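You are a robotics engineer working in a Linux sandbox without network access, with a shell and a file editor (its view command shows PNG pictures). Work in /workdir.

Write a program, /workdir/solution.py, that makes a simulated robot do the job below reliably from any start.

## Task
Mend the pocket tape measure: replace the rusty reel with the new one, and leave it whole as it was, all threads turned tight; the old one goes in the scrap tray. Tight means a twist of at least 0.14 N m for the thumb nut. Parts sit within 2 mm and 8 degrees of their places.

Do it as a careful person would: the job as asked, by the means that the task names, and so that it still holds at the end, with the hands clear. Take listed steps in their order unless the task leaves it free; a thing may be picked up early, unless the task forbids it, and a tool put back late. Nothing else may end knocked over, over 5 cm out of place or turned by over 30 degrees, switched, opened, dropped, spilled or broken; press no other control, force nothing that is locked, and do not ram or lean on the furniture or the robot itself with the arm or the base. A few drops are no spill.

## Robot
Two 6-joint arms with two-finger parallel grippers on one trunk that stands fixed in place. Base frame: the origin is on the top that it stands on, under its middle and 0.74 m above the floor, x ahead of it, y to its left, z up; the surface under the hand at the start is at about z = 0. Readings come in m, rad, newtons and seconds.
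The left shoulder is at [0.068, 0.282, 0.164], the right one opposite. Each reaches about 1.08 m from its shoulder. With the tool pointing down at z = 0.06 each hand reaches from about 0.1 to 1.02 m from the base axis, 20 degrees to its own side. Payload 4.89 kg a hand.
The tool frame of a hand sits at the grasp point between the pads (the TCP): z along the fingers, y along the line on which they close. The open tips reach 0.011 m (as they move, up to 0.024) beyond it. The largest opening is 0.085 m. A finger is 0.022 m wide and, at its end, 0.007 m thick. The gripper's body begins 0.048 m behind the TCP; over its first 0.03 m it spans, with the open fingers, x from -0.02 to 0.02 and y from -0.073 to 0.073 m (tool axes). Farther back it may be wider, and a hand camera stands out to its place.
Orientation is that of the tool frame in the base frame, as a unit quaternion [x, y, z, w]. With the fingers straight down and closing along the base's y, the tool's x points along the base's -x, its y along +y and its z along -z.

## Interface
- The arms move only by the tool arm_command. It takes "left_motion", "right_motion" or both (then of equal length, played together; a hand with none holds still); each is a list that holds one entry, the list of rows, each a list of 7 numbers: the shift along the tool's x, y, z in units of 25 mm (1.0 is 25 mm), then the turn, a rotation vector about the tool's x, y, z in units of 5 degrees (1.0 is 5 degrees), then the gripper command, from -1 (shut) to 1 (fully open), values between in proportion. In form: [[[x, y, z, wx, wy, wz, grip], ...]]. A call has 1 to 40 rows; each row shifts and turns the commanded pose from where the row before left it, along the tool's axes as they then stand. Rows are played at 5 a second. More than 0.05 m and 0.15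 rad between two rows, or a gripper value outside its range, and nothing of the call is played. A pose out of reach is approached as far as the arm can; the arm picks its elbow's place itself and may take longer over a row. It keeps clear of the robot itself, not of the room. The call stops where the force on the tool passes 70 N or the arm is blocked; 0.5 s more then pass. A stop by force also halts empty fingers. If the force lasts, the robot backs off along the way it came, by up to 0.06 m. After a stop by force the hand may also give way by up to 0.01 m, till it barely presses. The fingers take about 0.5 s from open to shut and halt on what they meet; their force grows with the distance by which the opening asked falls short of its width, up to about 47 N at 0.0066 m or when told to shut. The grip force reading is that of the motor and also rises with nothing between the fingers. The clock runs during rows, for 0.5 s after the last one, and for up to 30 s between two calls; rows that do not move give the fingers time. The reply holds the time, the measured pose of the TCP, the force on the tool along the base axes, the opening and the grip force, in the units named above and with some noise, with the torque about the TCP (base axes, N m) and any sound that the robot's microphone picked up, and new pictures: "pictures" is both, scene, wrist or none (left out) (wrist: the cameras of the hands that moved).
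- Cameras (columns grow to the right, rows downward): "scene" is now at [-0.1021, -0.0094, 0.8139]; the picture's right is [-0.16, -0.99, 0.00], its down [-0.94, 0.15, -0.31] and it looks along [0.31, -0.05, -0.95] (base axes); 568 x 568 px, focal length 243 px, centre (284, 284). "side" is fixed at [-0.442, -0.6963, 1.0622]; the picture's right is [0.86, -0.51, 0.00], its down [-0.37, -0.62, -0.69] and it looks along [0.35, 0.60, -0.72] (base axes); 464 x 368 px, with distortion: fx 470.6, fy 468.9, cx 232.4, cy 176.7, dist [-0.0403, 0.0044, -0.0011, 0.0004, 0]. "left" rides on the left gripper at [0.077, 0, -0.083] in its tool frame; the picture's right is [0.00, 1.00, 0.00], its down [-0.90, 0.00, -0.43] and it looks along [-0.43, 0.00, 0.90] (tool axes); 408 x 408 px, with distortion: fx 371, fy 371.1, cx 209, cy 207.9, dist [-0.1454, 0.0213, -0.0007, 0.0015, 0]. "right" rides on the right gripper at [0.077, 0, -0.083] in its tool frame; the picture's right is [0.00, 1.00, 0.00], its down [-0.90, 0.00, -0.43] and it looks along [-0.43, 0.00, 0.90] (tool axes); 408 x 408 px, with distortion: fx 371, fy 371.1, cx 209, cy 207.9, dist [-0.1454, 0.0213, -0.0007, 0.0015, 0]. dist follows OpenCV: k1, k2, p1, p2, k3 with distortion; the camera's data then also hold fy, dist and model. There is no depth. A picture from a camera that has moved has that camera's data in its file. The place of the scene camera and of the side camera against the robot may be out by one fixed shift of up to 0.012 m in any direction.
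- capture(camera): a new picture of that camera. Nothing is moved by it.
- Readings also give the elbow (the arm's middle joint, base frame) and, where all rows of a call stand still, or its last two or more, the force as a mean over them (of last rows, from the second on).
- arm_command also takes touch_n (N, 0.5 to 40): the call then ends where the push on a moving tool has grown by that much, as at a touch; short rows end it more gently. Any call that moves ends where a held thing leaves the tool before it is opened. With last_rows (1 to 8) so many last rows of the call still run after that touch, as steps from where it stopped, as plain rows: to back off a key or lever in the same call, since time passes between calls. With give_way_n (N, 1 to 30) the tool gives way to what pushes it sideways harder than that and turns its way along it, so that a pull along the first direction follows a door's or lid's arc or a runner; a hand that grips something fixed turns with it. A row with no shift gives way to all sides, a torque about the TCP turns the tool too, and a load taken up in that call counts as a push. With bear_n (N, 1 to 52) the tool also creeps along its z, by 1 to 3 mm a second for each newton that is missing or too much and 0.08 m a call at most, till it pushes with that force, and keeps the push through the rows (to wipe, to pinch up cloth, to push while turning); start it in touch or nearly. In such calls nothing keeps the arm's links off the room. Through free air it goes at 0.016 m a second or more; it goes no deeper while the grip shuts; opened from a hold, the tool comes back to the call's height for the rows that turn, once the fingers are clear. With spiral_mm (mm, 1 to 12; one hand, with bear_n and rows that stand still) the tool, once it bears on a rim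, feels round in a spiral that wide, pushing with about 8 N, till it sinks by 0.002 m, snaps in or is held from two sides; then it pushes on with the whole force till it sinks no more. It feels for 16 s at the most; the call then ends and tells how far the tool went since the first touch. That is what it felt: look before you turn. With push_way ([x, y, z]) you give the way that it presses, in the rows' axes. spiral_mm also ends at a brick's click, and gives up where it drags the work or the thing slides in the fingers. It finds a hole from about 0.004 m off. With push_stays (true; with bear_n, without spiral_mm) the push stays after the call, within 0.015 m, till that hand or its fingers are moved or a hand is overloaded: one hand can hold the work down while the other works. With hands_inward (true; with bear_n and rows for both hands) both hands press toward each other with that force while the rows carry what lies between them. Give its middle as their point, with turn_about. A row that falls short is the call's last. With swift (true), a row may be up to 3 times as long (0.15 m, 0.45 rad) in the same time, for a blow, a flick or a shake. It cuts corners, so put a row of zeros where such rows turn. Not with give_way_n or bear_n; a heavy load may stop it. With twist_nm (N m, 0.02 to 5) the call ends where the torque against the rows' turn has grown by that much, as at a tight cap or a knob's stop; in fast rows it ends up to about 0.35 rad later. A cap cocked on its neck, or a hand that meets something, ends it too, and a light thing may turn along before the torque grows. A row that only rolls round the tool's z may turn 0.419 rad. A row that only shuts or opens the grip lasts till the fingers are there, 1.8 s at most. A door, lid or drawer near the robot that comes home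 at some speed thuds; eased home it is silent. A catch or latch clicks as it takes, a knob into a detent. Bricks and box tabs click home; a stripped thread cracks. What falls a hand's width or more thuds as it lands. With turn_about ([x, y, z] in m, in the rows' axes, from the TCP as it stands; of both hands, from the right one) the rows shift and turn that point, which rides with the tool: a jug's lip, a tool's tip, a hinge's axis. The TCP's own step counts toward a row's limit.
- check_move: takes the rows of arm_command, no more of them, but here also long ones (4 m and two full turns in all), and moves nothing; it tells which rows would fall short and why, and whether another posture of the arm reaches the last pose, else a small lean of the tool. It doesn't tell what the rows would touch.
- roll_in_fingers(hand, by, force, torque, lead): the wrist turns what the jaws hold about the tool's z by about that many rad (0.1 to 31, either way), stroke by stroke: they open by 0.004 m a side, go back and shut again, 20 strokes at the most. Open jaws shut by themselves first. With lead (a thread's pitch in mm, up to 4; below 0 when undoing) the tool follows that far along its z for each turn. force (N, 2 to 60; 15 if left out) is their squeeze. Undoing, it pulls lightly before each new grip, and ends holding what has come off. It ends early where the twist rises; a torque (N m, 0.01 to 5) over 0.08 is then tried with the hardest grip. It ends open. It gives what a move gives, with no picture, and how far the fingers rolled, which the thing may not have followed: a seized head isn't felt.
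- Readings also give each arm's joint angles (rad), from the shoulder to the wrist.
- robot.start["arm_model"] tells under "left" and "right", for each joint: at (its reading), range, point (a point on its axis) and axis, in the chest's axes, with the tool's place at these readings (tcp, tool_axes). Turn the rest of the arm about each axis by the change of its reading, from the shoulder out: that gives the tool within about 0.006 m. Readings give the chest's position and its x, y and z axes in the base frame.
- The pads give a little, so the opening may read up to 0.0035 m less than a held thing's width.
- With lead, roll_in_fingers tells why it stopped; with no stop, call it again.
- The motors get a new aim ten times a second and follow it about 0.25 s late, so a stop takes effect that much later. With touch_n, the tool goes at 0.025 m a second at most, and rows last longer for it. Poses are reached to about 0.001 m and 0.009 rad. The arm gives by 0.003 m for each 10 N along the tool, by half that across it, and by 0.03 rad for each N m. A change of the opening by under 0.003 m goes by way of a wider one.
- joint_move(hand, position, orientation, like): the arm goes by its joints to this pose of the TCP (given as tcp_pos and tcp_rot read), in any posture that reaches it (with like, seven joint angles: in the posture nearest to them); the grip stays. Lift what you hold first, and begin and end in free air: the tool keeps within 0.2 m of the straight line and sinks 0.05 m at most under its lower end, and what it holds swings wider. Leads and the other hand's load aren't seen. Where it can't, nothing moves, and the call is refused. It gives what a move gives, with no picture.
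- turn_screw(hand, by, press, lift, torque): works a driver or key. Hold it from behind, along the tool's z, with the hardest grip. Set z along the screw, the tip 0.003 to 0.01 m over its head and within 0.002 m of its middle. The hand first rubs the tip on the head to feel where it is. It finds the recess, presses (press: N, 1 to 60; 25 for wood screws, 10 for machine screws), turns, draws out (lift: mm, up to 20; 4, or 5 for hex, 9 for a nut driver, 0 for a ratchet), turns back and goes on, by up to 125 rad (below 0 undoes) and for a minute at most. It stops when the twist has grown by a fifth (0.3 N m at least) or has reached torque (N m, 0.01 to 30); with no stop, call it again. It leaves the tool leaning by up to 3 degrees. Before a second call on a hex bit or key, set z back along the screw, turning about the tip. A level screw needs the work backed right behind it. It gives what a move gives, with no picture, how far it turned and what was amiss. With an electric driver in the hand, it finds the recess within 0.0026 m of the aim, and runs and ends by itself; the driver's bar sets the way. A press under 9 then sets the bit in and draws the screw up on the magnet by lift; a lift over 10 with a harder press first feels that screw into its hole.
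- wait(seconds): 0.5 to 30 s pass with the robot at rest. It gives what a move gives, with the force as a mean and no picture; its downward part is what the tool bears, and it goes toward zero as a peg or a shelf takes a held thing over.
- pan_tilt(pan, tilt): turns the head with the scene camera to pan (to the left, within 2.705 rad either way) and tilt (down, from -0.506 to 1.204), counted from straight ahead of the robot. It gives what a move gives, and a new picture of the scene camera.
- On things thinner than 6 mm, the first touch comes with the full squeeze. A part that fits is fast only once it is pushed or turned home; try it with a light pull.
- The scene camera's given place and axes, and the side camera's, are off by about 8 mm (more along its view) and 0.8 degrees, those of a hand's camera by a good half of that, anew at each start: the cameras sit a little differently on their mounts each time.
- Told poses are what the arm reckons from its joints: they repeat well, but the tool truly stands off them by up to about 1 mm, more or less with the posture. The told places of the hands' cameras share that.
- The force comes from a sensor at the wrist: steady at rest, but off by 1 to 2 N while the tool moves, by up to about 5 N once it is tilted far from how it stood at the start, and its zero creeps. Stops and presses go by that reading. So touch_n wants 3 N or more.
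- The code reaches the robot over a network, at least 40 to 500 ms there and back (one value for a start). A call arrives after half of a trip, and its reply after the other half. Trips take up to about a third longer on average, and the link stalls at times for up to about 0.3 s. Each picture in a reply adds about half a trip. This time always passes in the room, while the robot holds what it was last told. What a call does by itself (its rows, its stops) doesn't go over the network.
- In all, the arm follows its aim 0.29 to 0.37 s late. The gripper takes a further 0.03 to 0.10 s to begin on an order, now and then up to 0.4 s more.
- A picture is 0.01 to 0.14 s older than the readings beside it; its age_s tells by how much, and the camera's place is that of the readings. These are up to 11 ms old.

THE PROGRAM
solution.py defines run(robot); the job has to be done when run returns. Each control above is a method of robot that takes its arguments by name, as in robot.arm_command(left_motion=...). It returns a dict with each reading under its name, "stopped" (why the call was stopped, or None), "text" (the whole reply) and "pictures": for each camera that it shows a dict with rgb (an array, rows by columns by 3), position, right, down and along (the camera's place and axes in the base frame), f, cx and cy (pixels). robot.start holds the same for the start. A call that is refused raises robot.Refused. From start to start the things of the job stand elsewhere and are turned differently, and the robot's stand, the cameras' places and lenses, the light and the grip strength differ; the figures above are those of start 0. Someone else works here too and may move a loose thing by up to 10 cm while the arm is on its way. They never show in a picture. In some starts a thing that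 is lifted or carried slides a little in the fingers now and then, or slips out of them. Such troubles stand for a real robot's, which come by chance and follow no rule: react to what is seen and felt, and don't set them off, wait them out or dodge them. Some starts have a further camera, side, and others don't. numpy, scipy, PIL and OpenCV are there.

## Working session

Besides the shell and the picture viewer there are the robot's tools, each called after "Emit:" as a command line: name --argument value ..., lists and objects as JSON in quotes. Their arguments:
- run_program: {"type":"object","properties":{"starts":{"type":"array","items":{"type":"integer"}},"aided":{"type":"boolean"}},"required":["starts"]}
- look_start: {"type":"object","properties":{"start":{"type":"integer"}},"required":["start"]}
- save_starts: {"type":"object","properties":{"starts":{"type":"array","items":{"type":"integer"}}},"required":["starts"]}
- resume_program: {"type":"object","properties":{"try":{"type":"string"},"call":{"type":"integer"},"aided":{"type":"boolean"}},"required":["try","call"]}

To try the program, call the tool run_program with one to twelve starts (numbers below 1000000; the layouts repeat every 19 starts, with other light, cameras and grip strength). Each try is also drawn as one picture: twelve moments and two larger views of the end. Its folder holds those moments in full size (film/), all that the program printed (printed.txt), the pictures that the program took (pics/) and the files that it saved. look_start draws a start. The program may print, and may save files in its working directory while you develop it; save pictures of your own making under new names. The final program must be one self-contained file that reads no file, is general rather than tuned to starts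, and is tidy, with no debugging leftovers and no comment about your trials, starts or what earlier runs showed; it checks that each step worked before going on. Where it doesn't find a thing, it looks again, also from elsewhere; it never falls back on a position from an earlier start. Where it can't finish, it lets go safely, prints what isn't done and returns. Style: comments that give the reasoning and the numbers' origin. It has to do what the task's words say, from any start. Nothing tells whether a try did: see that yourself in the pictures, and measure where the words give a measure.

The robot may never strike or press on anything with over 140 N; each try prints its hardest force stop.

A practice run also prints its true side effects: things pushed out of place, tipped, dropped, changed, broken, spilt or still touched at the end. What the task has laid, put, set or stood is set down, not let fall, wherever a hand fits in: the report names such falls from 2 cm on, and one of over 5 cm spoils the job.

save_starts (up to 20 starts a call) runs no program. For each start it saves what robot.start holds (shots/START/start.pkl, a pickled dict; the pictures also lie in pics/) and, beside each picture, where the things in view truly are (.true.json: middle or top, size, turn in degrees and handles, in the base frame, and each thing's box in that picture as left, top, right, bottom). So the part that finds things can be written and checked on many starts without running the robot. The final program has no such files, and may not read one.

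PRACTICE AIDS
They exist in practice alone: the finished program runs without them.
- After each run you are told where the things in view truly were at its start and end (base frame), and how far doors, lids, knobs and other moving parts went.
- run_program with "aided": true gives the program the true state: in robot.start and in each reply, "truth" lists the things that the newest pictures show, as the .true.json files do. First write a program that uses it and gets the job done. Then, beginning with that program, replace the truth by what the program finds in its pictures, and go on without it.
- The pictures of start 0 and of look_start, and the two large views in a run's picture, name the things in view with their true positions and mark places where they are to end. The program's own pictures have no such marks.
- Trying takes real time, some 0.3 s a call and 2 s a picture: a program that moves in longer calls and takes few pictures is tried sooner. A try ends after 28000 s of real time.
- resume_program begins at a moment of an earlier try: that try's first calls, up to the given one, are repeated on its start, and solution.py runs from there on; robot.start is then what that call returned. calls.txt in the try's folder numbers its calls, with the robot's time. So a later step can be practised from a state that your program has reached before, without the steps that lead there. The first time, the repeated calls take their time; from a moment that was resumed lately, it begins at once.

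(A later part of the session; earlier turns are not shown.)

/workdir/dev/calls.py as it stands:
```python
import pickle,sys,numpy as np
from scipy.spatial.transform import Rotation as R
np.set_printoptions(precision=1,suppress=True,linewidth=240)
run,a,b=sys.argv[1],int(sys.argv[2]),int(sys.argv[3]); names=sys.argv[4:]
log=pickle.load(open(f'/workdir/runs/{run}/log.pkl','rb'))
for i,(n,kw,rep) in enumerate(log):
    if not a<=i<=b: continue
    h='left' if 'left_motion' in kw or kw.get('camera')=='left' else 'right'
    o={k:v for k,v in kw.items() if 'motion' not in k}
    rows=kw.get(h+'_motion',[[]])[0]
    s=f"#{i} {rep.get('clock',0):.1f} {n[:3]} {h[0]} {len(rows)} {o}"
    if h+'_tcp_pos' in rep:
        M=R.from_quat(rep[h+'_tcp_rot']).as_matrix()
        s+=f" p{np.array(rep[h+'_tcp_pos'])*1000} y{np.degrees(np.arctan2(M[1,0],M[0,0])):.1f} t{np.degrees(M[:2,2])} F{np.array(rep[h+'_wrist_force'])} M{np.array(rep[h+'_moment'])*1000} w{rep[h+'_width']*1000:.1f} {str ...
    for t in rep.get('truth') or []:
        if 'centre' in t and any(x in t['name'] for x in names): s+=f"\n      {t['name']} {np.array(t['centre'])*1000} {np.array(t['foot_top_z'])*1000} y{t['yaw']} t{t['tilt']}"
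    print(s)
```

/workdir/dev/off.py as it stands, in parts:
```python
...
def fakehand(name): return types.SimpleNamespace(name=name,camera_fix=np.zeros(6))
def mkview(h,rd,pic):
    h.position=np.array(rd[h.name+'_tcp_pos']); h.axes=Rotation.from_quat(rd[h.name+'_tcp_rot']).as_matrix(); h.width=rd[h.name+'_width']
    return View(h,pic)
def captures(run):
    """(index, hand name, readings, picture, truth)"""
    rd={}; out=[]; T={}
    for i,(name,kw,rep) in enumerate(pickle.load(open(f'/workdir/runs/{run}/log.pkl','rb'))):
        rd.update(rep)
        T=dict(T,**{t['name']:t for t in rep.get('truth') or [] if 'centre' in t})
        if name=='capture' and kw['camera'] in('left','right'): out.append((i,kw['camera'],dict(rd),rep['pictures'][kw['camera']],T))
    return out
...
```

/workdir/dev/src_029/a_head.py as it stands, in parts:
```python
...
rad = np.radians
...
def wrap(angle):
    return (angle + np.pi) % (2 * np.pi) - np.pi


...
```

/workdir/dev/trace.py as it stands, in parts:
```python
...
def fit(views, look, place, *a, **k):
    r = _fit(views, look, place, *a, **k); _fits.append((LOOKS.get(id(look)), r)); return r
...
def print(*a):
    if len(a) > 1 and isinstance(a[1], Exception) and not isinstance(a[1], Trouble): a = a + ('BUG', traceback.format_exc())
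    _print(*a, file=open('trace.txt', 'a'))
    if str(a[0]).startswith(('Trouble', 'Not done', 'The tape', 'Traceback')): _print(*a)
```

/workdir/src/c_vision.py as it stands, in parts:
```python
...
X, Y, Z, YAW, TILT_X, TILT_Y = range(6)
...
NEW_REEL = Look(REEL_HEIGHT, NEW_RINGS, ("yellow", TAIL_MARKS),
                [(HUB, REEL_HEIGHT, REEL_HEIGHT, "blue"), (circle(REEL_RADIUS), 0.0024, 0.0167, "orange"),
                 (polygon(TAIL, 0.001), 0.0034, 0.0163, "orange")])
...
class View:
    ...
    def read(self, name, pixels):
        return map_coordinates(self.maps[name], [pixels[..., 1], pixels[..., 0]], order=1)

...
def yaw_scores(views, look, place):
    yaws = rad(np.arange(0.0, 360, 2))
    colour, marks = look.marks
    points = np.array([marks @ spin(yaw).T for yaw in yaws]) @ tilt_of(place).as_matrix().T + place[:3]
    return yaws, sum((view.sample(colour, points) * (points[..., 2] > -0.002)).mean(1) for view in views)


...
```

```bash
cd /workdir; rm -rf dev/src_031; cp -r src dev/src_031; grep -h calib runs/031*/trace.txt; for d in runs/031*; do echo "$d $(grep -h wrench $d/trace.txt | tail -1 | rev | cut -c1-150 | rev)"; done; grep -l BUG runs/031*/trace.txt; grep -h "nut top\|seated" runs/031*/trace.txt | cut -d']' -f2 | tr '\n' ';'
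```

```text
[46 #23] calib right 0.096 [ 2.6 -2.  15.5  4.2 -1.5 -0.6] 0.95
[429 #219] calib left 0.073 [ 2.1 -1.3 -0.2  9.2  3.  -1.3] 0.78
[473 #248] calib left 0.099 [ 1.7 -2.2  0.6  5.7  5.1 -5.4] 0.80
[53 #23] calib right 0.096 [ 2.5 -1.6 -5.1  8.3 -1.6 -0.6] 0.98
[339 #151] calib left 0.073 [ 1.9  3.4  1.8  5.6 -1.2  6.8] 0.77
[397 #179] calib left 0.099 [ 1.9  2.2  3.2 -0.3 -2.7 -0.9] 0.83
[43 #23] calib right 0.096 [ 0.4 -1.9 -3.2 -3.9  7.8  5.3] 0.99
[48 #23] calib right 0.096 [ 6.7 -4.2 -4.3 -2.1 -0.1  2.2] 0.98
[73 #29] calib left 0.096 [ 5.8 -1.   2.4 -1.1  2.9 -2.6] 0.99
[52 #23] calib right 0.096 [ 0.8 -0.9 -0.6 -6.9 -1.8 -3.4] 0.97
[44 #23] calib right 0.096 [  2.3   1.8   1.3   4.4   0.8 -13. ] 1.00
[54 #24] calib right 0.096 [  1.9  -4.3   6.6 -10.    5.5  -6.5] 0.99
[43 #23] calib right 0.096 [ 1.4 -1.3 -4.4 -1.   3.7  1.4] 0.97
[407 #215] calib left 0.073 [-4.7  3.6  3.8  8.4  3.3  4.7] 0.80
[454 #243] calib left 0.099 [-5.1  2.5  4.9  3.4  4.7 -3.7] 0.81
[70 #29] calib left 0.096 [-1.9  4.4 -0.3 -3.3 -0.9  0.2] 0.99
[35 #23] calib right 0.043 [  0.9  -3.6   0.1  -1.1 -10.   -2.2] 0.99
[75 #40] calib left 0.096 [ 0.6  2.1 11.8  7.4  5.1 -3.9] 0.98
[225 #118] calib right 0.096 [-0.8 -3.2 -0.1 -1.5 -5.7 -6. ] 0.99
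[40 #23] calib right 0.096 [ -2.    0.9  -4.7 -11.5   3.5   6.2] 0.99
runs/031_start54 
runs/031_start61 
runs/031_start62 
runs/031_start63 
runs/031_start64 
runs/031_start65 
runs/031_start66 
runs/031_start67 
runs/031_start68 
runs/031_start69 
runs/031_start70 
runs/031_start71 
 nut top 60.1; seated after 3 calls, gap -0.4; seated after 3 calls, gap -0.1; seated after 2 calls, gap 0.3; nut top 60.0; nut top 60.6; seated after 4 calls, gap 0.0; seated after 3 calls, gap 0.0; seated after 2 calls, gap 0.3; nut top 60.4; nut top 59.7; seated after 2 calls, gap -0.1; seated after 3 calls, gap 0.2; seated after 2 calls, gap 0.4; nut top 59.5; nut top 60.7; seated after 2 calls, gap -0.2; seated after 3 calls, gap -0.1; seated after 2 calls, gap 0.2; nut top 60.7; nut top 60.8; seated after 2 calls, gap -0.2; seated after 2 calls, gap 0.1; seated after 2 calls, gap 0.4; nut top 60.8; nut top 60.4; seated after 2 calls, gap -0.1; seated after 2 calls, gap 0.2; seated after 2 calls, gap 0.5; nut top 60.3; nut top 60.7; seated after 2 calls, gap -0.5; seated after 2 calls, gap -0.1; seated after 2 calls, gap 0.4; nut top 60.7; nut top 60.6; seated after 2 calls, gap -0.3; seated after 3 calls, gap 0.1; seated after 2 calls, gap 0.6; nut top 60.8; nut top 59.8; seated after 2 calls, gap -0.1; seated after 3 calls, gap -0.2; seated after 2 calls, gap 0.4; nut top 59.7; nut top 60.7; seated after 2 calls, gap -0.2; seated after 3 calls, gap 0.1; seated after 2 calls, gap 0.4; nut top 60.5; nut top 60.2; seated after 2 calls, gap -0.3; seated after 3 calls, gap -0.1; seated after 2 calls, gap 0.7; nut top 60.6; nut top 59.9; seated after 2 calls, gap 0.0; seated after 3 calls, gap -0.5; seated after 2 calls, gap 0.6; nut top 59.9;bash: rev: command not found
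bash: rev: command not found
bash: rev: command not found
bash: rev: command not found
bash: rev: command not found
bash: rev: command not found
bash: rev: command not found
bash: rev: command not found
bash: rev: command not found
bash: rev: command not found
bash: rev: command not found
bash: rev: command not found
bash: rev: command not found
bash: rev: command not found
bash: rev: command not found
bash: rev: command not found
bash: rev: command not found
bash: rev: command not found
bash: rev: command not found
bash: rev: command not found
bash: rev: command not found
bash: rev: command not found
bash: rev: command not found
bash: rev: command not found
```

```bash
cd /workdir; for s in 65 70 62; do echo == $s; cut -c1-170 runs/031_start$s/trace.txt | grep -v "wrench\|strokes"; done
```

```text
== 65
[24 #11] leaflet (424.5 -48.0 0.0 y-90.0) ['', '', '']
[52 #23] calib right 0.096 [ 0.8 -0.9 -0.6 -6.9 -1.8 -3.4] 0.97
[56 #25] see tape measure CLOSED_CASE (250.9 77.3 0.0 y-91.2) 1.00 
[65 #29] nut top 60.4
[236 #105] take thumb nut w18.8  (0.4 -0.4 -28.7 y-58.6) 0.73 
[243 #110] held True (0.7 -0.3 -28.7 y-58.6) 1.00 fit 
[252 #113] let go thumb nut (215.9 170.8 -0.3 y-28.6) F [ 0.2 -0.7  0.5] case 0.51 
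[257 #117] see tape measure CLOSED_CASE (253.7 79.1 0.0 y-29.9) 0.99 
[268 #121] take cover w57.2  (0.9 -0.9 -24.2 y29.6) 0.99 
[275 #124] held True (0.6 -0.4 -24.2 y29.5) 0.98 fit 
[283 #127] let go cover (245.4 246.2 -0.1 y-30.4) F [ 0.8 -0.1  0.5] case 0.99 
[288 #131] see tape measure RUSTY_IN_CASE (254.1 77.8 0.0 y-28.4) 0.72 
[292 #133] tray (131.0 12.3 0.0 y0.0) 
[296 #135] see tape measure RUSTY_IN_CASE (253.9 77.7 0.0 y-28.0) 0.74 
[305 #139] take rusty reel w44.4  (0.8 -0.7 -34.0 y51.3) 0.90 
Trouble: the right hand lost its load at [0.2 0. ]
[313 #141] make safe [200.7  16.5  74.3] [ 0.6 -0.1 -1. ] w1.2 stopped in row 14 (right hand): the held thing left the tool; the commanded pose is now the measured one
[333 #151] round rusty reel RUSTY_REEL (211.8 -1.4 12.7 y148.9) tilt 36 0.99 true None None None
[333 #151] askew way (array([231.5,  -2.4,  40.2]), array([138.3, -29.3,  21.3])) free 0.63
[361 #158] held False (-0.3 -0.1 -33.4 y10.6) 0.94 fit 
Trouble: the rusty reel slipped out
[366 #160] make safe [ 214.6 -115.    41.9] [-0.1  0.   2.2] w0.0 stopped in row 8 (right hand): the held thing left the tool; the commanded pose is now the measured one
[387 #171] round rusty reel RUSTY_REEL (211.3 -116.9 -0.9 y-169.2) tilt 1 0.46 true None None None
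[393 #173] see tape measure EMPTY_CASE (253.3 78.3 0.0 y-30.3) 0.60 
[397 #175] tray (126.6 10.1 0.0 y0.0) 
[400 #177] see rusty reel RUSTY_REEL (211.8 -117.3 0.0 y-167.8) 1.00 
[403 #179] see rusty reel RUSTY_REEL (211.8 -117.3 0.0 y-168.5) 1.00 
[416 #183] take rusty reel w44.4  (0.5 0.4 -34.4 y50.9) 0.96 
[422 #186] held True (0.6 0.4 -34.4 y51.0) 1.00 fit 
[431 #189] let go rusty reel (126.5 9.7 3.9 y-158.9) F [-0.1  0.1  0.9] case 0.60 
[435 #193] see rusty reel RUSTY_REEL (126.7 9.4 4.0 y-159.4) 1.00 
[438 #195] see tape measure EMPTY_CASE (253.2 78.3 0.0 y-32.4) 0.67 
[442 #197] see new reel NEW_REEL (91.9 271.1 4.0 y-102.3) 0.89 
Trouble: the fingers did not get down to the new reel
[449 #199] make safe [ 92.3 271.6  49.3] [0.7 0.  0.6] w62.4 None
[455 #203] see tape measure EMPTY_CASE (253.1 78.2 0.0 y-30.9) 0.84 
[459 #205] see new reel NEW_REEL (91.9 270.4 4.0 y-124.9) 0.66 
[469 #209] take new reel w44.4  (1.5 0.2 -35.2 y82.5) 0.55 
[476 #212] held True (2.3 -0.2 -35.2 y92.8) 0.52 fit 
Trouble: the new reel stuck 9 mm over its seat
[511 #218] make safe [254.6  79.5  47.3] [-1.   0.2  2.8] w44.4 None
[518 #222] held True (1.7 -0.2 -35.2 y101.4) 0.52 fit 
[526 #225] let go new reel (215.2 -114.1 0.1 y-18.8) F [ 0.3 -0.1  0.7] case 0.75 
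[532 #229] see tape measure EMPTY_CASE (254.4 78.3 0.0 y-31.3) 0.77 
[535 #231] see new reel NEW_REEL (215.0 -114.2 0.0 y-12.8) 0.75 
[546 #235] take new reel w45.2  (0.6 -0.9 -33.6 y35.1) 0.71 
[553 #238] held True (1.3 -0.9 -33.6 y35.4) 0.61 fit 
[564 #241] seated after 2 calls, gap -0.1
[564 #241] let go new reel (254.6 78.7 2.9 y-31.5) F [0.6 0.5 0.8] case 0.66 
[569 #245] see tape measure NEW_IN_CASE (254.5 79.1 0.0 y-29.9) 0.87 
[572 #247] see cover COVER (245.2 245.9 0.0 y-30.0) 0.98 
[582 #251] take cover w57.2  (-0.2 -0.5 -24.8 y9.5) 0.99 
[588 #254] held True (-0.4 -0.5 -24.8 y9.6) 0.94 fit 
[598 #257] seated after 2 calls, gap 0.2
[598 #257] let go cover (254.5 79.4 11.2 y-30.8) F [0.6 0.3 0.7] case 0.92 
[603 #261] see tape measure CLOSED_CASE (254.6 79.1 0.0 y-30.9) 1.00 
[606 #263] see thumb nut NUT (215.9 170.1 0.0 y0.0) 0.90 
[614 #267] take thumb nut w20.0  (0.4 -0.8 -28.4 y45.1) 0.89 
[619 #270] held True (0.5 -0.7 -28.4 y45.0) 0.89 fit 
[626 #273] seated after 2 calls, gap 0.5
[626 #273] let go thumb nut (255.0 78.9 31.5 y0.0) F [0.9 0.1 0.2] case 0.96 
[631 #277] see tape measure CLOSED_CASE (254.7 79.8 0.0 y-31.0) 0.98 
[811 #354] nut top 60.3
[811 #354] make safe [255.7  83.5  75.6] [ 1.1  0.1 -0.9] w0.0 None
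[814 #357] see tape measure CLOSED_CASE (255.6 82.9 0.0 y-18.3) 1.00 
[814 #357] stance right toward 172 bank -50 room 24
[831 #365] see tape measure CLOSED_CASE (254.3 81.3 0.0 y-144.9) 0.98 
[831 #365] stance right toward 172 bank -50 room 25
[875 #377] pinned [-1.3  0.7 -3.4] [-1.7  0.5 32.3] turner [ 0.7 -0.3  0.6]
[964 #425] see tape measure CLOSED_CASE (256.2 77.1 0.0 y-150.1) 0.98 
[964 #425] rel ?
[978 #433] see tape measure CLOSED_CASE (256.4 77.3 0.0 y-95.7) 0.98 
[978 #433] rel ?
The tape measure is mended.
== 70
[18 #11] leaflet (361.1 93.7 0.0 y-105.0) ['', '', '']
[35 #23] calib right 0.043 [  0.9  -3.6   0.1  -1.1 -10.   -2.2] 0.99
[38 #25] see tape measure CLOSED_CASE (6.7 107.5 0.0 y-38.7) 0.99 
[38 #25] use left
[75 #40] calib left 0.096 [ 0.6  2.1 11.8  7.4  5.1 -3.9] 0.98
[77 #42] see tape measure CLOSED_CASE (5.8 107.9 0.0 y-37.4) 0.95 
[83 #46] take tape measure w18.4  (-0.0 -0.1 -53.6 y-66.6) 0.90 
[103 #49] held True (0.0 -0.2 -53.6 y-66.8) 0.81 fit 
[109 #52] let go tape measure (200.7 -189.8 0.0 y-51.6) F [-0.6 -1.   0.3] case 0.81 
[113 #56] see tape measure CLOSED_CASE (200.4 -189.5 0.0 y-51.9) 0.97 
[121 #60] nut top 60.2
[135 #72] see tape measure CLOSED_CASE (200.3 -190.2 0.0 y78.2) 0.97 
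[135 #72] stance left toward 165 bank 50 room 10
[151 #81] see tape measure CLOSED_CASE (199.7 -190.9 0.0 y-147.3) 0.98 
[151 #81] stance left toward 165 bank 50 room 10
Trouble: no clear way for the right hand
[173 #91] see tape measure CLOSED_CASE (199.8 -191.2 0.0 y-148.1) 0.96 
[187 #102] see tape measure CLOSED_CASE (198.8 -192.1 0.0 y-13.9) 0.94 
[187 #102] stance right toward 113 bank -50 room 15
[187 #102] use right
[204 #105] make safe [ 280.3 -180.5  361.6] [-0.7 -0.9 -0.2] w0.0 None
[225 #118] calib right 0.096 [-0.8 -3.2 -0.1 -1.5 -5.7 -6. ] 0.99
[228 #120] see tape measure CLOSED_CASE (199.8 -191.9 0.0 y-13.1) 1.00 
[228 #120] stance right toward 113 bank -50 room 14
[241 #128] see tape measure CLOSED_CASE (200.6 -191.8 0.0 y150.6) 0.97 
[241 #128] stance right toward 113 bank -50 room 13
[279 #143] pinned [ 0.   0.1 -2.5] [-2.8  0.3 29.3] turner [-0.8 -1.2 -0.2]
[318 #163] see tape measure CLOSED_CASE (201.3 -191.1 0.0 y156.6) 0.97 
[455 #239] take thumb nut w18.4  (0.1 0.1 -28.8 y169.8) 0.89 
[459 #244] held True (0.6 0.1 -28.8 y169.8) 0.61 fit 
[465 #247] let go thumb nut (275.6 -250.4 -0.6 y154.9) F [ 0.1 -0.5 -0.3] case 0.00 
[469 #251] see tape measure CLOSED_CASE (199.2 -186.5 0.0 y174.1) 0.95 
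[482 #255] take cover w57.2  (-0.8 -0.7 -24.0 y50.5) 0.99 
[487 #258] held True (-0.9 -0.7 -24.0 y50.5) 1.00 fit 
[493 #261] let go cover (364.5 -249.6 -0.0 y170.6) F [ 0.  -0.3  1.1] case 0.95 
[497 #265] see tape measure RUSTY_IN_CASE (198.7 -186.7 0.0 y175.8) 0.79 
[499 #267] tray (45.3 -141.7 0.0 y0.0) 
[502 #269] see tape measure RUSTY_IN_CASE (198.7 -186.6 0.0 y175.2) 0.79 
[508 #273] take rusty reel w44.4  (1.0 -0.7 -33.6 y50.1) 1.00 
[513 #276] held True (1.0 -0.3 -33.6 y49.7) 0.98 fit 
[519 #279] let go rusty reel (45.2 -141.4 4.3 y169.6) F [-0.9 -0.2  0.6] case 0.79 
[522 #283] see rusty reel RUSTY_REEL (45.6 -142.2 4.0 y34.8) 1.00 
[524 #285] see tape measure EMPTY_CASE (198.5 -186.5 0.0 y172.5) 0.66 
[528 #287] see new reel NEW_REEL (167.0 170.1 0.0 y84.7) 0.82 
[542 #291] take new reel w44.8  (0.5 0.0 -33.7 y48.8) 0.77 
[553 #294] held True (0.2 -0.5 -33.7 y48.9) 0.57 fit 
[563 #297] seated after 2 calls, gap -0.3
[563 #297] let go new reel (199.4 -185.9 2.7 y172.9) F [-0.4  0.4  0. ] case 0.77 
[567 #301] see tape measure NEW_IN_CASE (199.9 -187.0 0.0 y174.6) 0.72 
[569 #303] see cover COVER (364.2 -250.1 0.0 y170.7) 1.00 
[576 #307] take cover w57.2  (-0.2 -0.5 -24.1 y50.3) 0.99 
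[580 #310] held True (-0.1 -0.6 -24.1 y50.0) 0.89 fit 
[597 #314] seated after 3 calls, gap -0.1
[597 #314] let go cover (199.9 -186.4 10.9 y172.2) F [-1.5 -1.2  3.7] case 0.81 
[601 #319] see tape measure CLOSED_CASE (199.8 -186.4 0.0 y172.5) 1.00 
[603 #321] see thumb nut NUT (274.6 -249.9 0.0 y0.0) 0.99 
[609 #325] take thumb nut w18.4  (-0.1 -0.5 -28.1 y-119.9) 0.95 
[613 #328] held True (-0.0 -0.6 -28.1 y-118.9) 0.95 fit 
[618 #331] seated after 2 calls, gap 0.7
[618 #331] let go thumb nut (199.8 -185.7 31.7 y1.0) F [-0.2  0.5 -0.1] case 0.97 
[621 #335] see tape measure CLOSED_CASE (200.0 -186.4 0.0 y172.3) 1.00 
[761 #411] nut top 60.6
[761 #411] make safe [ 205.2 -186.6   75.2] [-0.6  0.5 -0.1] w0.0 None
[764 #414] see tape measure CLOSED_CASE (205.4 -186.8 0.0 y-53.3) 0.99 
[764 #414] stance right toward 113 bank -50 room 11
[777 #422] see tape measure CLOSED_CASE (206.2 -186.2 0.0 y156.2) 1.00 
[777 #422] stance right toward 113 bank -50 room 10
[817 #436] pinned [-0.1  0.6 -2.5] [-2.3 -0.4 28.9] turner [-0.6 -0.4 -0.1]
[910 #507] see tape measure CLOSED_CASE (202.7 -186.5 0.0 y148.9) 1.00 
[910 #507] rel ?
[910 #507] use left
[926 #510] make safe [277.6 179.  359.1] [ 0.1 -0.4  0.1] w0.0 None
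[931 #513] see tape measure CLOSED_CASE (201.8 -186.7 0.0 y149.2) 0.99 
[931 #513] rel ?
[936 #517] take tape measure w19.6  (0.2 0.2 -54.3 y-15.1) 0.99 
[954 #523] let go tape measure (6.9 107.7 0.0 y-39.1) F [ 0.2 -1.   0.1] case 0.99 
[958 #527] see tape measure CLOSED_CASE (6.4 107.8 0.0 y-39.1) 1.00 
[958 #527] rel ?
The tape measure is mended.
== 62
[20 #11] leaflet (403.9 12.3 0.0 y-102.0) ['', '', '']
[43 #23] calib right 0.096 [ 0.4 -1.9 -3.2 -3.9  7.8  5.3] 0.99
[46 #25] see tape measure CLOSED_CASE (135.6 27.5 0.0 y-74.8) 1.00 
[51 #29] take tape measure w18.4  (0.2 -0.8 -54.2 y112.0) 1.00 
[57 #32] held True (-0.2 -0.2 -54.2 y112.1) 1.00 fit 
[63 #35] let go tape measure (155.7 4.5 -0.1 y-82.8) F [ 0.3  0.6 -0.1] case 1.00 
[67 #39] see tape measure CLOSED_CASE (155.3 4.6 0.0 y-82.8) 1.00 
[74 #43] nut top 59.7
[92 #55] see tape measure CLOSED_CASE (155.3 5.4 0.0 y-130.1) 0.98 
[92 #55] stance right toward 52 bank 50 room 22
[105 #63] see tape measure CLOSED_CASE (156.3 6.7 0.0 y93.6) 0.98 
[105 #63] stance right toward 52 bank 50 room 22
[132 #74] pinned [ 1.7  0.7 -3.6] [-2.8  1.1 32. ] turner [ 1.8 -0.5  0.5]
[163 #91] see tape measure CLOSED_CASE (155.2 6.4 0.0 y93.8) 0.98 
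[304 #167] take thumb nut w18.4  (1.0 0.7 -29.0 y82.3) 0.93 
[310 #172] held True (0.5 0.3 -29.0 y82.3) 0.84 fit 
[316 #175] let go thumb nut (200.5 -85.3 -0.5 y112.3) F [0.7 0.7 0.5] case 0.48 
[320 #179] see tape measure CLOSED_CASE (153.4 12.9 0.0 y106.6) 0.99 
[332 #183] take cover w57.2  (0.9 0.1 -24.0 y-129.6) 0.97 
[337 #186] held True (1.0 -0.0 -24.0 y-128.6) 0.78 fit 
[343 #189] let go cover (80.0 140.5 -0.2 y111.5) F [0.6 0.6 0.5] case 0.99 
[348 #193] see tape measure RUSTY_IN_CASE (152.9 11.5 0.0 y105.0) 0.78 
[351 #195] tray (108.4 -166.5 0.0 y0.0) 
[354 #197] see tape measure RUSTY_IN_CASE (153.0 11.8 0.0 y104.9) 0.64 
[365 #201] take rusty reel w45.2  (0.9 0.1 -34.2 y66.6) 0.90 
[370 #204] held True (0.6 0.5 -34.2 y67.0) 0.92 fit 
[376 #207] let go rusty reel (108.9 -165.3 4.8 y81.9) F [0.2 0.1 0.4] case 0.64 
[379 #211] see rusty reel RUSTY_REEL (107.9 -166.0 4.0 y-173.4) 1.00 
[383 #214] see tape measure EMPTY_CASE (153.1 12.4 0.0 y105.4) 0.78 
[385 #216] see new reel NEW_REEL (201.6 129.6 0.0 y-29.4) 0.79 
[393 #220] take new reel w44.8  (1.4 0.5 -34.5 y18.4) 0.65 
[403 #223] held False (1.4 0.5 -34.5 y18.4) 0.63 fit 
Trouble: the new reel slid in the fingers
[403 #223] make safe [151.3 -38.5  74.8] [ 0.6  0.4 -0.6] w44.4 None
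[405 #225] held True (2.0 0.2 -34.5 y17.9) 0.66 fit 
[412 #228] let go new reel (200.2 126.1 -0.2 y107.9) F [0.5 0.  0.1] case 0.78 
[416 #232] see tape measure EMPTY_CASE (152.7 12.7 0.0 y106.3) 0.85 
[418 #234] see new reel NEW_REEL (200.1 125.7 0.0 y107.2) 0.86 
[425 #238] take new reel w44.8  (1.1 -0.0 -35.0 y19.7) 0.62 
[430 #241] held True (0.9 0.1 -35.0 y19.1) 0.62 fit 
[440 #244] seated after 2 calls, gap -0.1
[440 #244] let go new reel (153.5 12.8 2.9 y106.3) F [0.4 0.7 0.5] case 0.82 
[444 #248] see tape measure NEW_IN_CASE (153.3 12.1 0.0 y106.3) 0.93 
[446 #250] see cover COVER (79.9 140.5 0.0 y109.6) 0.98 
Trouble: the fingers did not get down to the cover
[455 #252] make safe [ 79.9 138.7  24.8] [0.3 0.6 0. ] w74.8 None
[459 #255] see tape measure NEW_IN_CASE (153.4 11.3 0.0 y106.3) 0.77 
[461 #257] see cover COVER (79.8 140.1 0.0 y110.7) 0.95 
[472 #261] take cover w57.2  (0.7 -0.4 -24.0 y8.3) 0.96 
[477 #264] held True (0.3 -0.2 -24.0 y8.7) 1.00 fit 
[494 #268] seated after 3 calls, gap 0.2
[494 #268] let go cover (153.7 12.6 11.2 y105.7) F [-0.1  0.1  3.4] case 0.98 
[498 #273] see tape measure CLOSED_CASE (153.9 12.2 0.0 y105.7) 0.99 
[500 #275] see thumb nut NUT (200.3 -85.2 0.0 y0.0) 0.99 
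[507 #279] take thumb nut w19.6  (0.6 -0.0 -29.0 y-90.3) 0.89 
[511 #282] held True (0.2 -0.2 -29.0 y-90.3) 0.89 fit 
[516 #285] seated after 2 calls, gap 0.4
[516 #285] let go thumb nut (154.2 11.7 31.4 y-0.6) F [0.8 0.6 0.2] case 0.99 
[520 #289] see tape measure CLOSED_CASE (154.4 11.9 0.0 y106.3) 1.00 
[667 #365] nut top 59.5
[667 #365] make safe [159.8  16.2  75.5] [ 0.8  0.4 -0.6] w0.0 None
[669 #368] see tape measure CLOSED_CASE (159.4 15.8 0.0 y122.0) 1.00 
[669 #368] stance right toward 52 bank 50 room 21
[681 #377] see tape measure CLOSED_CASE (159.8 15.7 0.0 y104.1) 1.00 
[681 #377] stance right toward 52 bank 50 room 21
[711 #388] pinned [ 0.6  0.6 -3.9] [-1.9 -0.8 31.4] turner [ 1.9 -0.7 -0.1]
[796 #457] see tape measure CLOSED_CASE (154.3 18.2 0.0 y97.8) 0.97 
[796 #457] rel ?
[802 #461] take tape measure w19.6  (-0.2 -0.4 -54.0 y-119.5) 1.00 
[815 #465] let go tape measure (135.4 27.3 0.1 y-74.9) F [1.  0.4 0.5] case 1.00 
[818 #469] see tape measure CLOSED_CASE (135.6 28.3 0.0 y-76.3) 1.00 
[818 #469] rel ?
The tape measure is mended.
```

View /workdir/runs/031_start65/film.png

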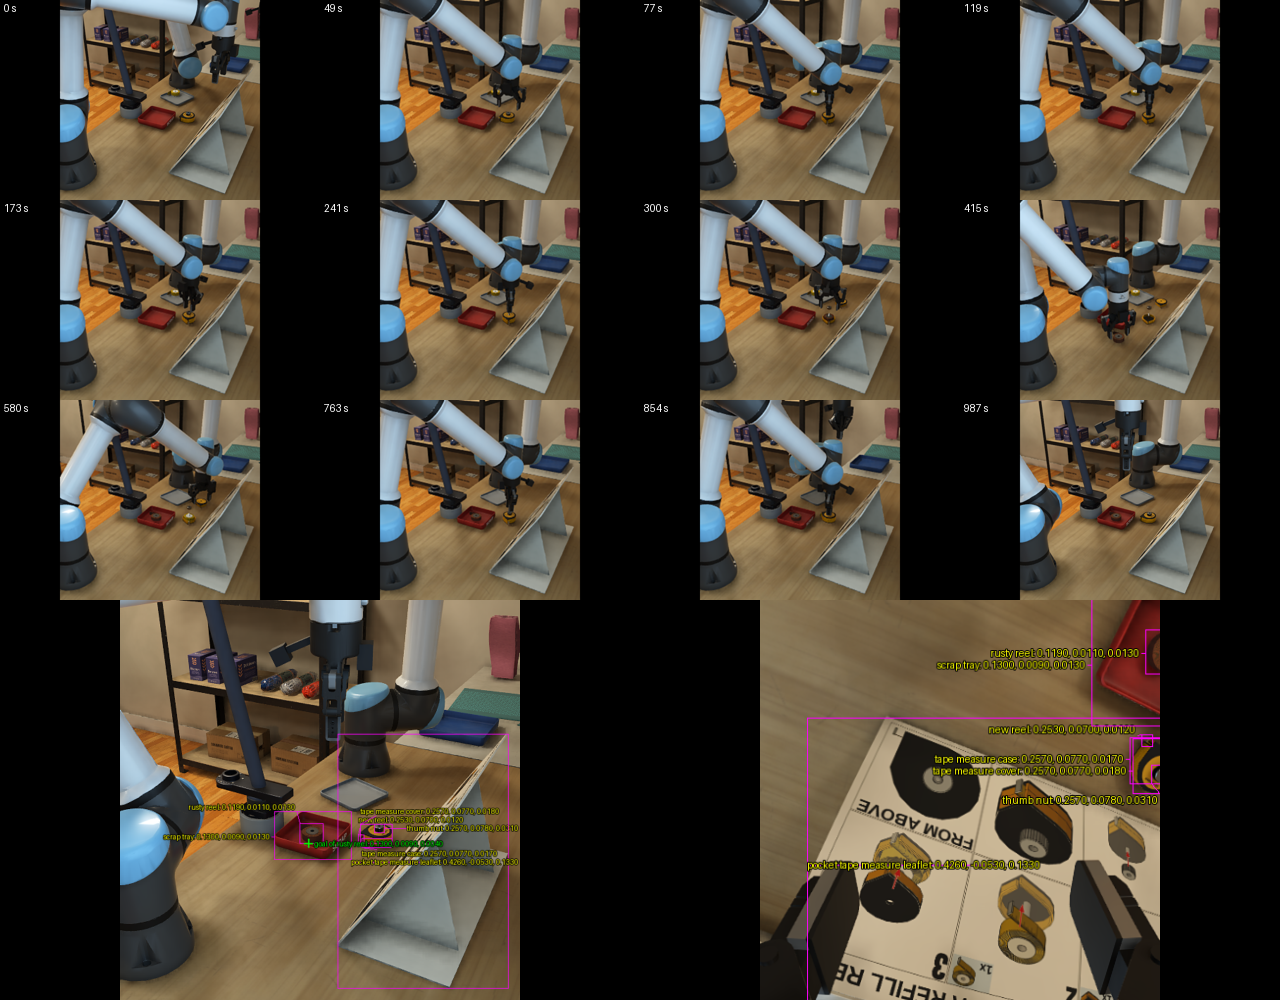

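```bash
cd /workdir; for d in runs/031*; do echo "$d $(grep -h wrench $d/trace.txt | tail -1 | python3 -c "import sys;s=sys.stdin.read().strip();print(s[:26],'...',s[-130:])")"; done; python3 dev/calls.py 031_start65 196 200; python3 dev/calls.py 031_start62 249 253; cat /tmp/v1.py; python3 /tmp/v1.py 031_start65 197 205 209 212 222 231
```

```text
runs/031_start54 [951 #538] wrench True 1/2 ... /24 w0 w1 w0 4/20 21/20 w15 20/20 12/20 0/20 -8/19 20/18 30/19 w20 43/19 w23 51/19 w23 45/19 w30 [-7.1  3.9 -0.7] [ 6.4 -4.7 29.5]
runs/031_start61 [840 #390] wrench True 0/2 ... 27 33/20 w26 27/20 w21 1/25 0/25 w1 w0 w0 12/20 17/20 9/20 3/19 -1/19 27/18 w19 39/19 w27 50/19 w38 [6.3 4.3 0.5] [-3.6 -1.6 32.9]
runs/031_start62 [777 #448] wrench True -1/ ... 4 -1/26 0/26 w1 w1 w0 8/19 29/19 w14 34/19 w16 34/19 w16 37/19 w17 33/19 w17 34/19 w22 47/19 w38 [-6.2  4.1 -0.3] [ 6.9 -5.4 24.5]
runs/031_start63 [859 #468] wrench True 3/2 ... 1 w3 w2 11/19 39/19 w19 32/19 w17 30/20 w23 32/20 w21 32/20 w20 24/20 w22 20/20 13/20 4/19 -3/19 [-0.2 -3.9  0.9] [ 1.4  3.4 29.9]
runs/031_start64 [630 #338] wrench True -1/ ... w-3 w-2 w-1 3/19 19/19 w11 23/19 w8 20/19 w10 25/19 w8 21/19 w10 26/19 w10 22/19 w9 -1/19 42/19 w33 [5.9 3.5 0. ] [-3.  -3.4 25.8]
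runs/031_start65 [932 #415] wrench True -1/ ... -3/26 w-3 w-3 w-2 5/19 19/19 w7 18/19 w5 22/19 w5 18/19 w6 18/19 w5 18/19 w6 32/19 w22 41/19 w33 [ 1.1 -7.2  2. ] [-1.8  6.3 28. ]
runs/031_start66 [739 #453] wrench True 0/2 ... 2 w1 10/19 35/20 w25 32/20 w19 30/20 w25 28/20 w26 20/20 w21 12/20 3/19 2/19 28/18 w21 42/19 w19 [-5.1  4.1 -0.5] [ 5.2 -3.1 26.1]
runs/031_start67 [679 #332] wrench True 2/2 ... 9/18 16/18 19/18 20/18 0/24 2/24 w1 w1 w2 3/18 20/18 18/18 21/18 21/18 21/18 42/19 w28 48/19 w39 [-2.6 -8.2  2.3] [ 1.3  5.5 34.5]
runs/031_start68 [927 #513] wrench True -1/ ... 18 1/25 1/25 w0 w1 w0 8/19 24/19 w14 30/19 w17 30/19 w18 36/19 w20 32/19 w21 37/19 w23 31/19 w31 [-3.7  3.9 -0.9] [ 6.3 -6.4 27.3]
runs/031_start69 [580 #356] wrench True 0/2 ... 6/20 w12 26/20 w22 0/25 -1/25 w1 w1 w1 11/20 23/20 w16 20/20 10/20 5/19 5/19 30/18 w22 46/19 w36 [ 4.9  5.  -0.7] [-6.  -2.5 32.3]
runs/031_start70 [879 #495] wrench True 0/2 ... 20 w27 -1/26 0/26 w0 w0 w-2 5/20 27/20 w17 20/20 w15 11/20 4/20 -11/19 16/18 37/18 w26 40/19 w33 [-6.2 -2.6  0.6] [ 2.6  2.6 28.3]
runs/031_start71 [664 #400] wrench True 4/2 ... 26 w1 w1 w1 8/19 33/19 w16 28/19 w18 35/19 w18 31/19 w17 30/19 w18 33/19 w19 36/19 w19 55/19 w43 [ 0.5 -8.1  1.3] [-2.7  7.5 33.4]
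#196 442.3 arm r 7 {} p[ 92.3 269.4  75.7] y150.5 t[-0.3 -0.1] F[ 1.3 -0.2 -0.7] M[ 60. 210. -30.] w74.4 None
#197 0.0 cap r 0 {'camera': 'right'}
#198 446.6 arm r 11 {} p[ 92.3 271.2  75.3] y-137.3 t[-0.   0.1] F[-0.3 -0.5 -0.6] M[ 70. -20. -20.] w62.4 None
#199 449.3 arm r 11 {'touch_n': 5} p[ 92.3 271.6  49.3] y-137.4 t[-0.   0.1] F[0.7 0.  0.6] M[-20. 130. -10.] w62.4 None
#200 451.1 arm r 2 {} p[ 92.3 271.6  86.5] y-137.4 t[-0.   0.1] F[ 0.6 -0.7 -0.1] M[110. 130. -40.] w62.4 None
#249 446.8 arm r 5 {} p[ 79.5 139.7  75. ] y88.5 t[-0.1 -0.2] F[ 0.4  0.7 -0.6] M[-90.  60.   0.] w74.8 None
#250 0.0 cap r 0 {'camera': 'right'}
#251 452.2 arm r 21 {} p[ 79.4 139.4  74.8] y-120.3 t[0.  0.2] F[0.7 0.6 0.3] M[-90.  90.   0.] w74.8 None
#252 455.8 arm r 14 {'touch_n': 5} p[ 79.9 138.7  24.8] y-120.3 t[0.  0.2] F[0.3 0.6 0. ] M[-70.  40.  20.] w74.8 None
#253 457.2 arm r 3 {} p[ 80.  138.6  75.3] y-120.3 t[0.  0.2] F[ 0.8  0.1 -0.2] M[  0. 130.   0.] w74.8 None
exec(open('/workdir/dev/off.py').read())
run=sys.argv[1]; ids=list(map(int,sys.argv[2:]))
ims=[c[3]['rgb'][...,::-1].copy() for c in captures(run) if c[0] in ids]
n=3; ims+= [np.zeros_like(ims[0])]*((-len(ims))%n)
cv2.imwrite('/tmp/m.png',np.vstack([np.hstack(ims[i:i+n]) for i in range(0,len(ims),n)]))
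```

View /tmp/m.png

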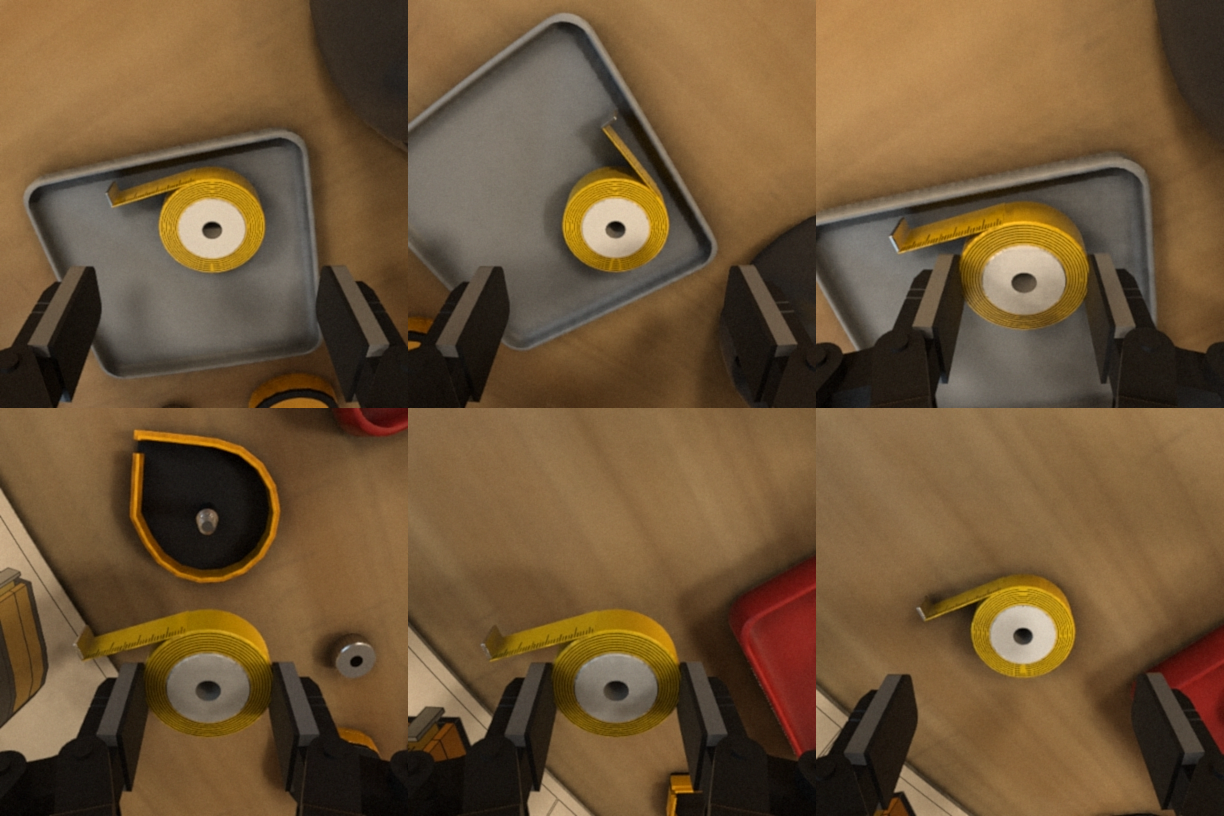

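```bash
cd /workdir; cat > /tmp/y1.py <<'E'
exec(open('/workdir/dev/off.py').read())
log=pickle.load(open('/workdir/runs/031_start65/log.pkl','rb'))
print(log[199][2]['text'][:900]); print(log[199][2]['stopped'])
log2=pickle.load(open('/workdir/runs/031_start62/log.pkl','rb'))
print(log2[252][2]['text'][:300])
C={c[0]:c for c in captures('031_start65')}
h=fakehand('right'); h.camera_fix=np.array([0.8,-0.9,-0.6,-6.9,-1.8,-3.4])/1000
for n in (197,205):
    v=mkview(h,C[n][2],C[n][3]); p=np.array([.0919,.2711,.004,rad(-102),0,0])
    y,s=yaw_scores([v],NEW_REEL,p); print(n,' '.join('%d:%.2f'%(np.degrees(wrap(a)),b) for a,b in zip(y[::2],s[::2]) if b>.1))
    print(fit([v],NEW_REEL,p,(X,Y,YAW)))
E
python3 /tmp/y1.py; grep -h "fell short\|falls short\|short" runs/031*/printed.txt | head; python3 - <<'E'
import pickle,glob,re,collections
c=collections.Counter()
for f in sorted(glob.glob('/workdir/runs/031*/log.pkl')):
    for i,(n,kw,rep) in enumerate(pickle.load(open(f,'rb'))):
        t=rep.get('text','').split('\n')[0]
        if n=='arm_command':
            k=re.sub(r'[\d.]+','N',t)[:160]; c[k]+=1
for k,v in c.most_common(20): print(v,k)
E
```

```text
clock: 449.3
left_tcp_pos: [-0.1144, 0.8357, 0.4999]
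left_tcp_rot: [0.907, -0.422, 0.001, 0.0]
left_wrist_force: [0.1, 0.1, -0.4]
left_moment: [-0.02, 0.01, 0.01]
left_width: 0.0852
left_grasp_force: 0.1
left_joint angles: [-2.271, -0.072, 0.0, 1.237, 1.166, 1.569, 0.0]
left_elbow: [0.0848, 0.401, 0.5879]
right_tcp_pos: [0.0923, 0.2716, 0.0493]
right_tcp_rot: [-0.363, 0.932, 0.001, 0.0]
right_wrist_force: [0.7, 0.0, 0.6]
right_moment: [-0.02, 0.13, -0.01]
right_width: 0.0624
right_grasp_force: 0.0
right_joint angles: [1.33, 0.634, 0.0, 1.52, 2.154, 1.571, 0.585]
right_elbow: [0.113, -0.1741, 0.507]
right hand out of reach, approached as far as the arm can: row 8 (row 8: the arm would meet the robot's body; short by 0.004 m and 0.0 rad)
right joints allow a turn about the tool's z of: [0.349, -1.92]
chest position: [-0.0, 0.0, 0.1641]
chest axes: [[1.0, 0.0, 0.0], [0.0, 1.0, 0.0], [0.0, 0
None
clock: 455.8
left_tcp_pos: [-0.1125, 0.8362, 0.4991]
left_tcp_rot: [0.906, -0.423, -0.001, 0.0]
left_wrist_force: [0.6, -0.7, 0.5]
left_moment: [0.1, 0.09, 0.0]
left_width: 0.0
left_grasp_force: 38.3
left_joint angles: [-2.265, -0.073, 0.0, 1.243, 1.171, 1.571, 0.002]
left_elbow: [0.085, 0.4011, 0.5
197 -131:0.11 -127:0.13 -123:0.10 -112:0.18 -108:0.45 -104:0.81 -99:0.84 -95:0.50 -91:0.15
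(array([ 0.1,  0.3,  0. , -1.8,  0. ,  0. ]), 0.888059675693512)
205 -136:0.17 -131:0.25 -127:0.35 -123:0.40 -120:0.27 -104:0.13 -99:0.38 -95:0.24
(array([ 0.1,  0.3,  0. , -1.8,  0. ,  0. ]), 0.8650166392326355)
4258 clock: N
```

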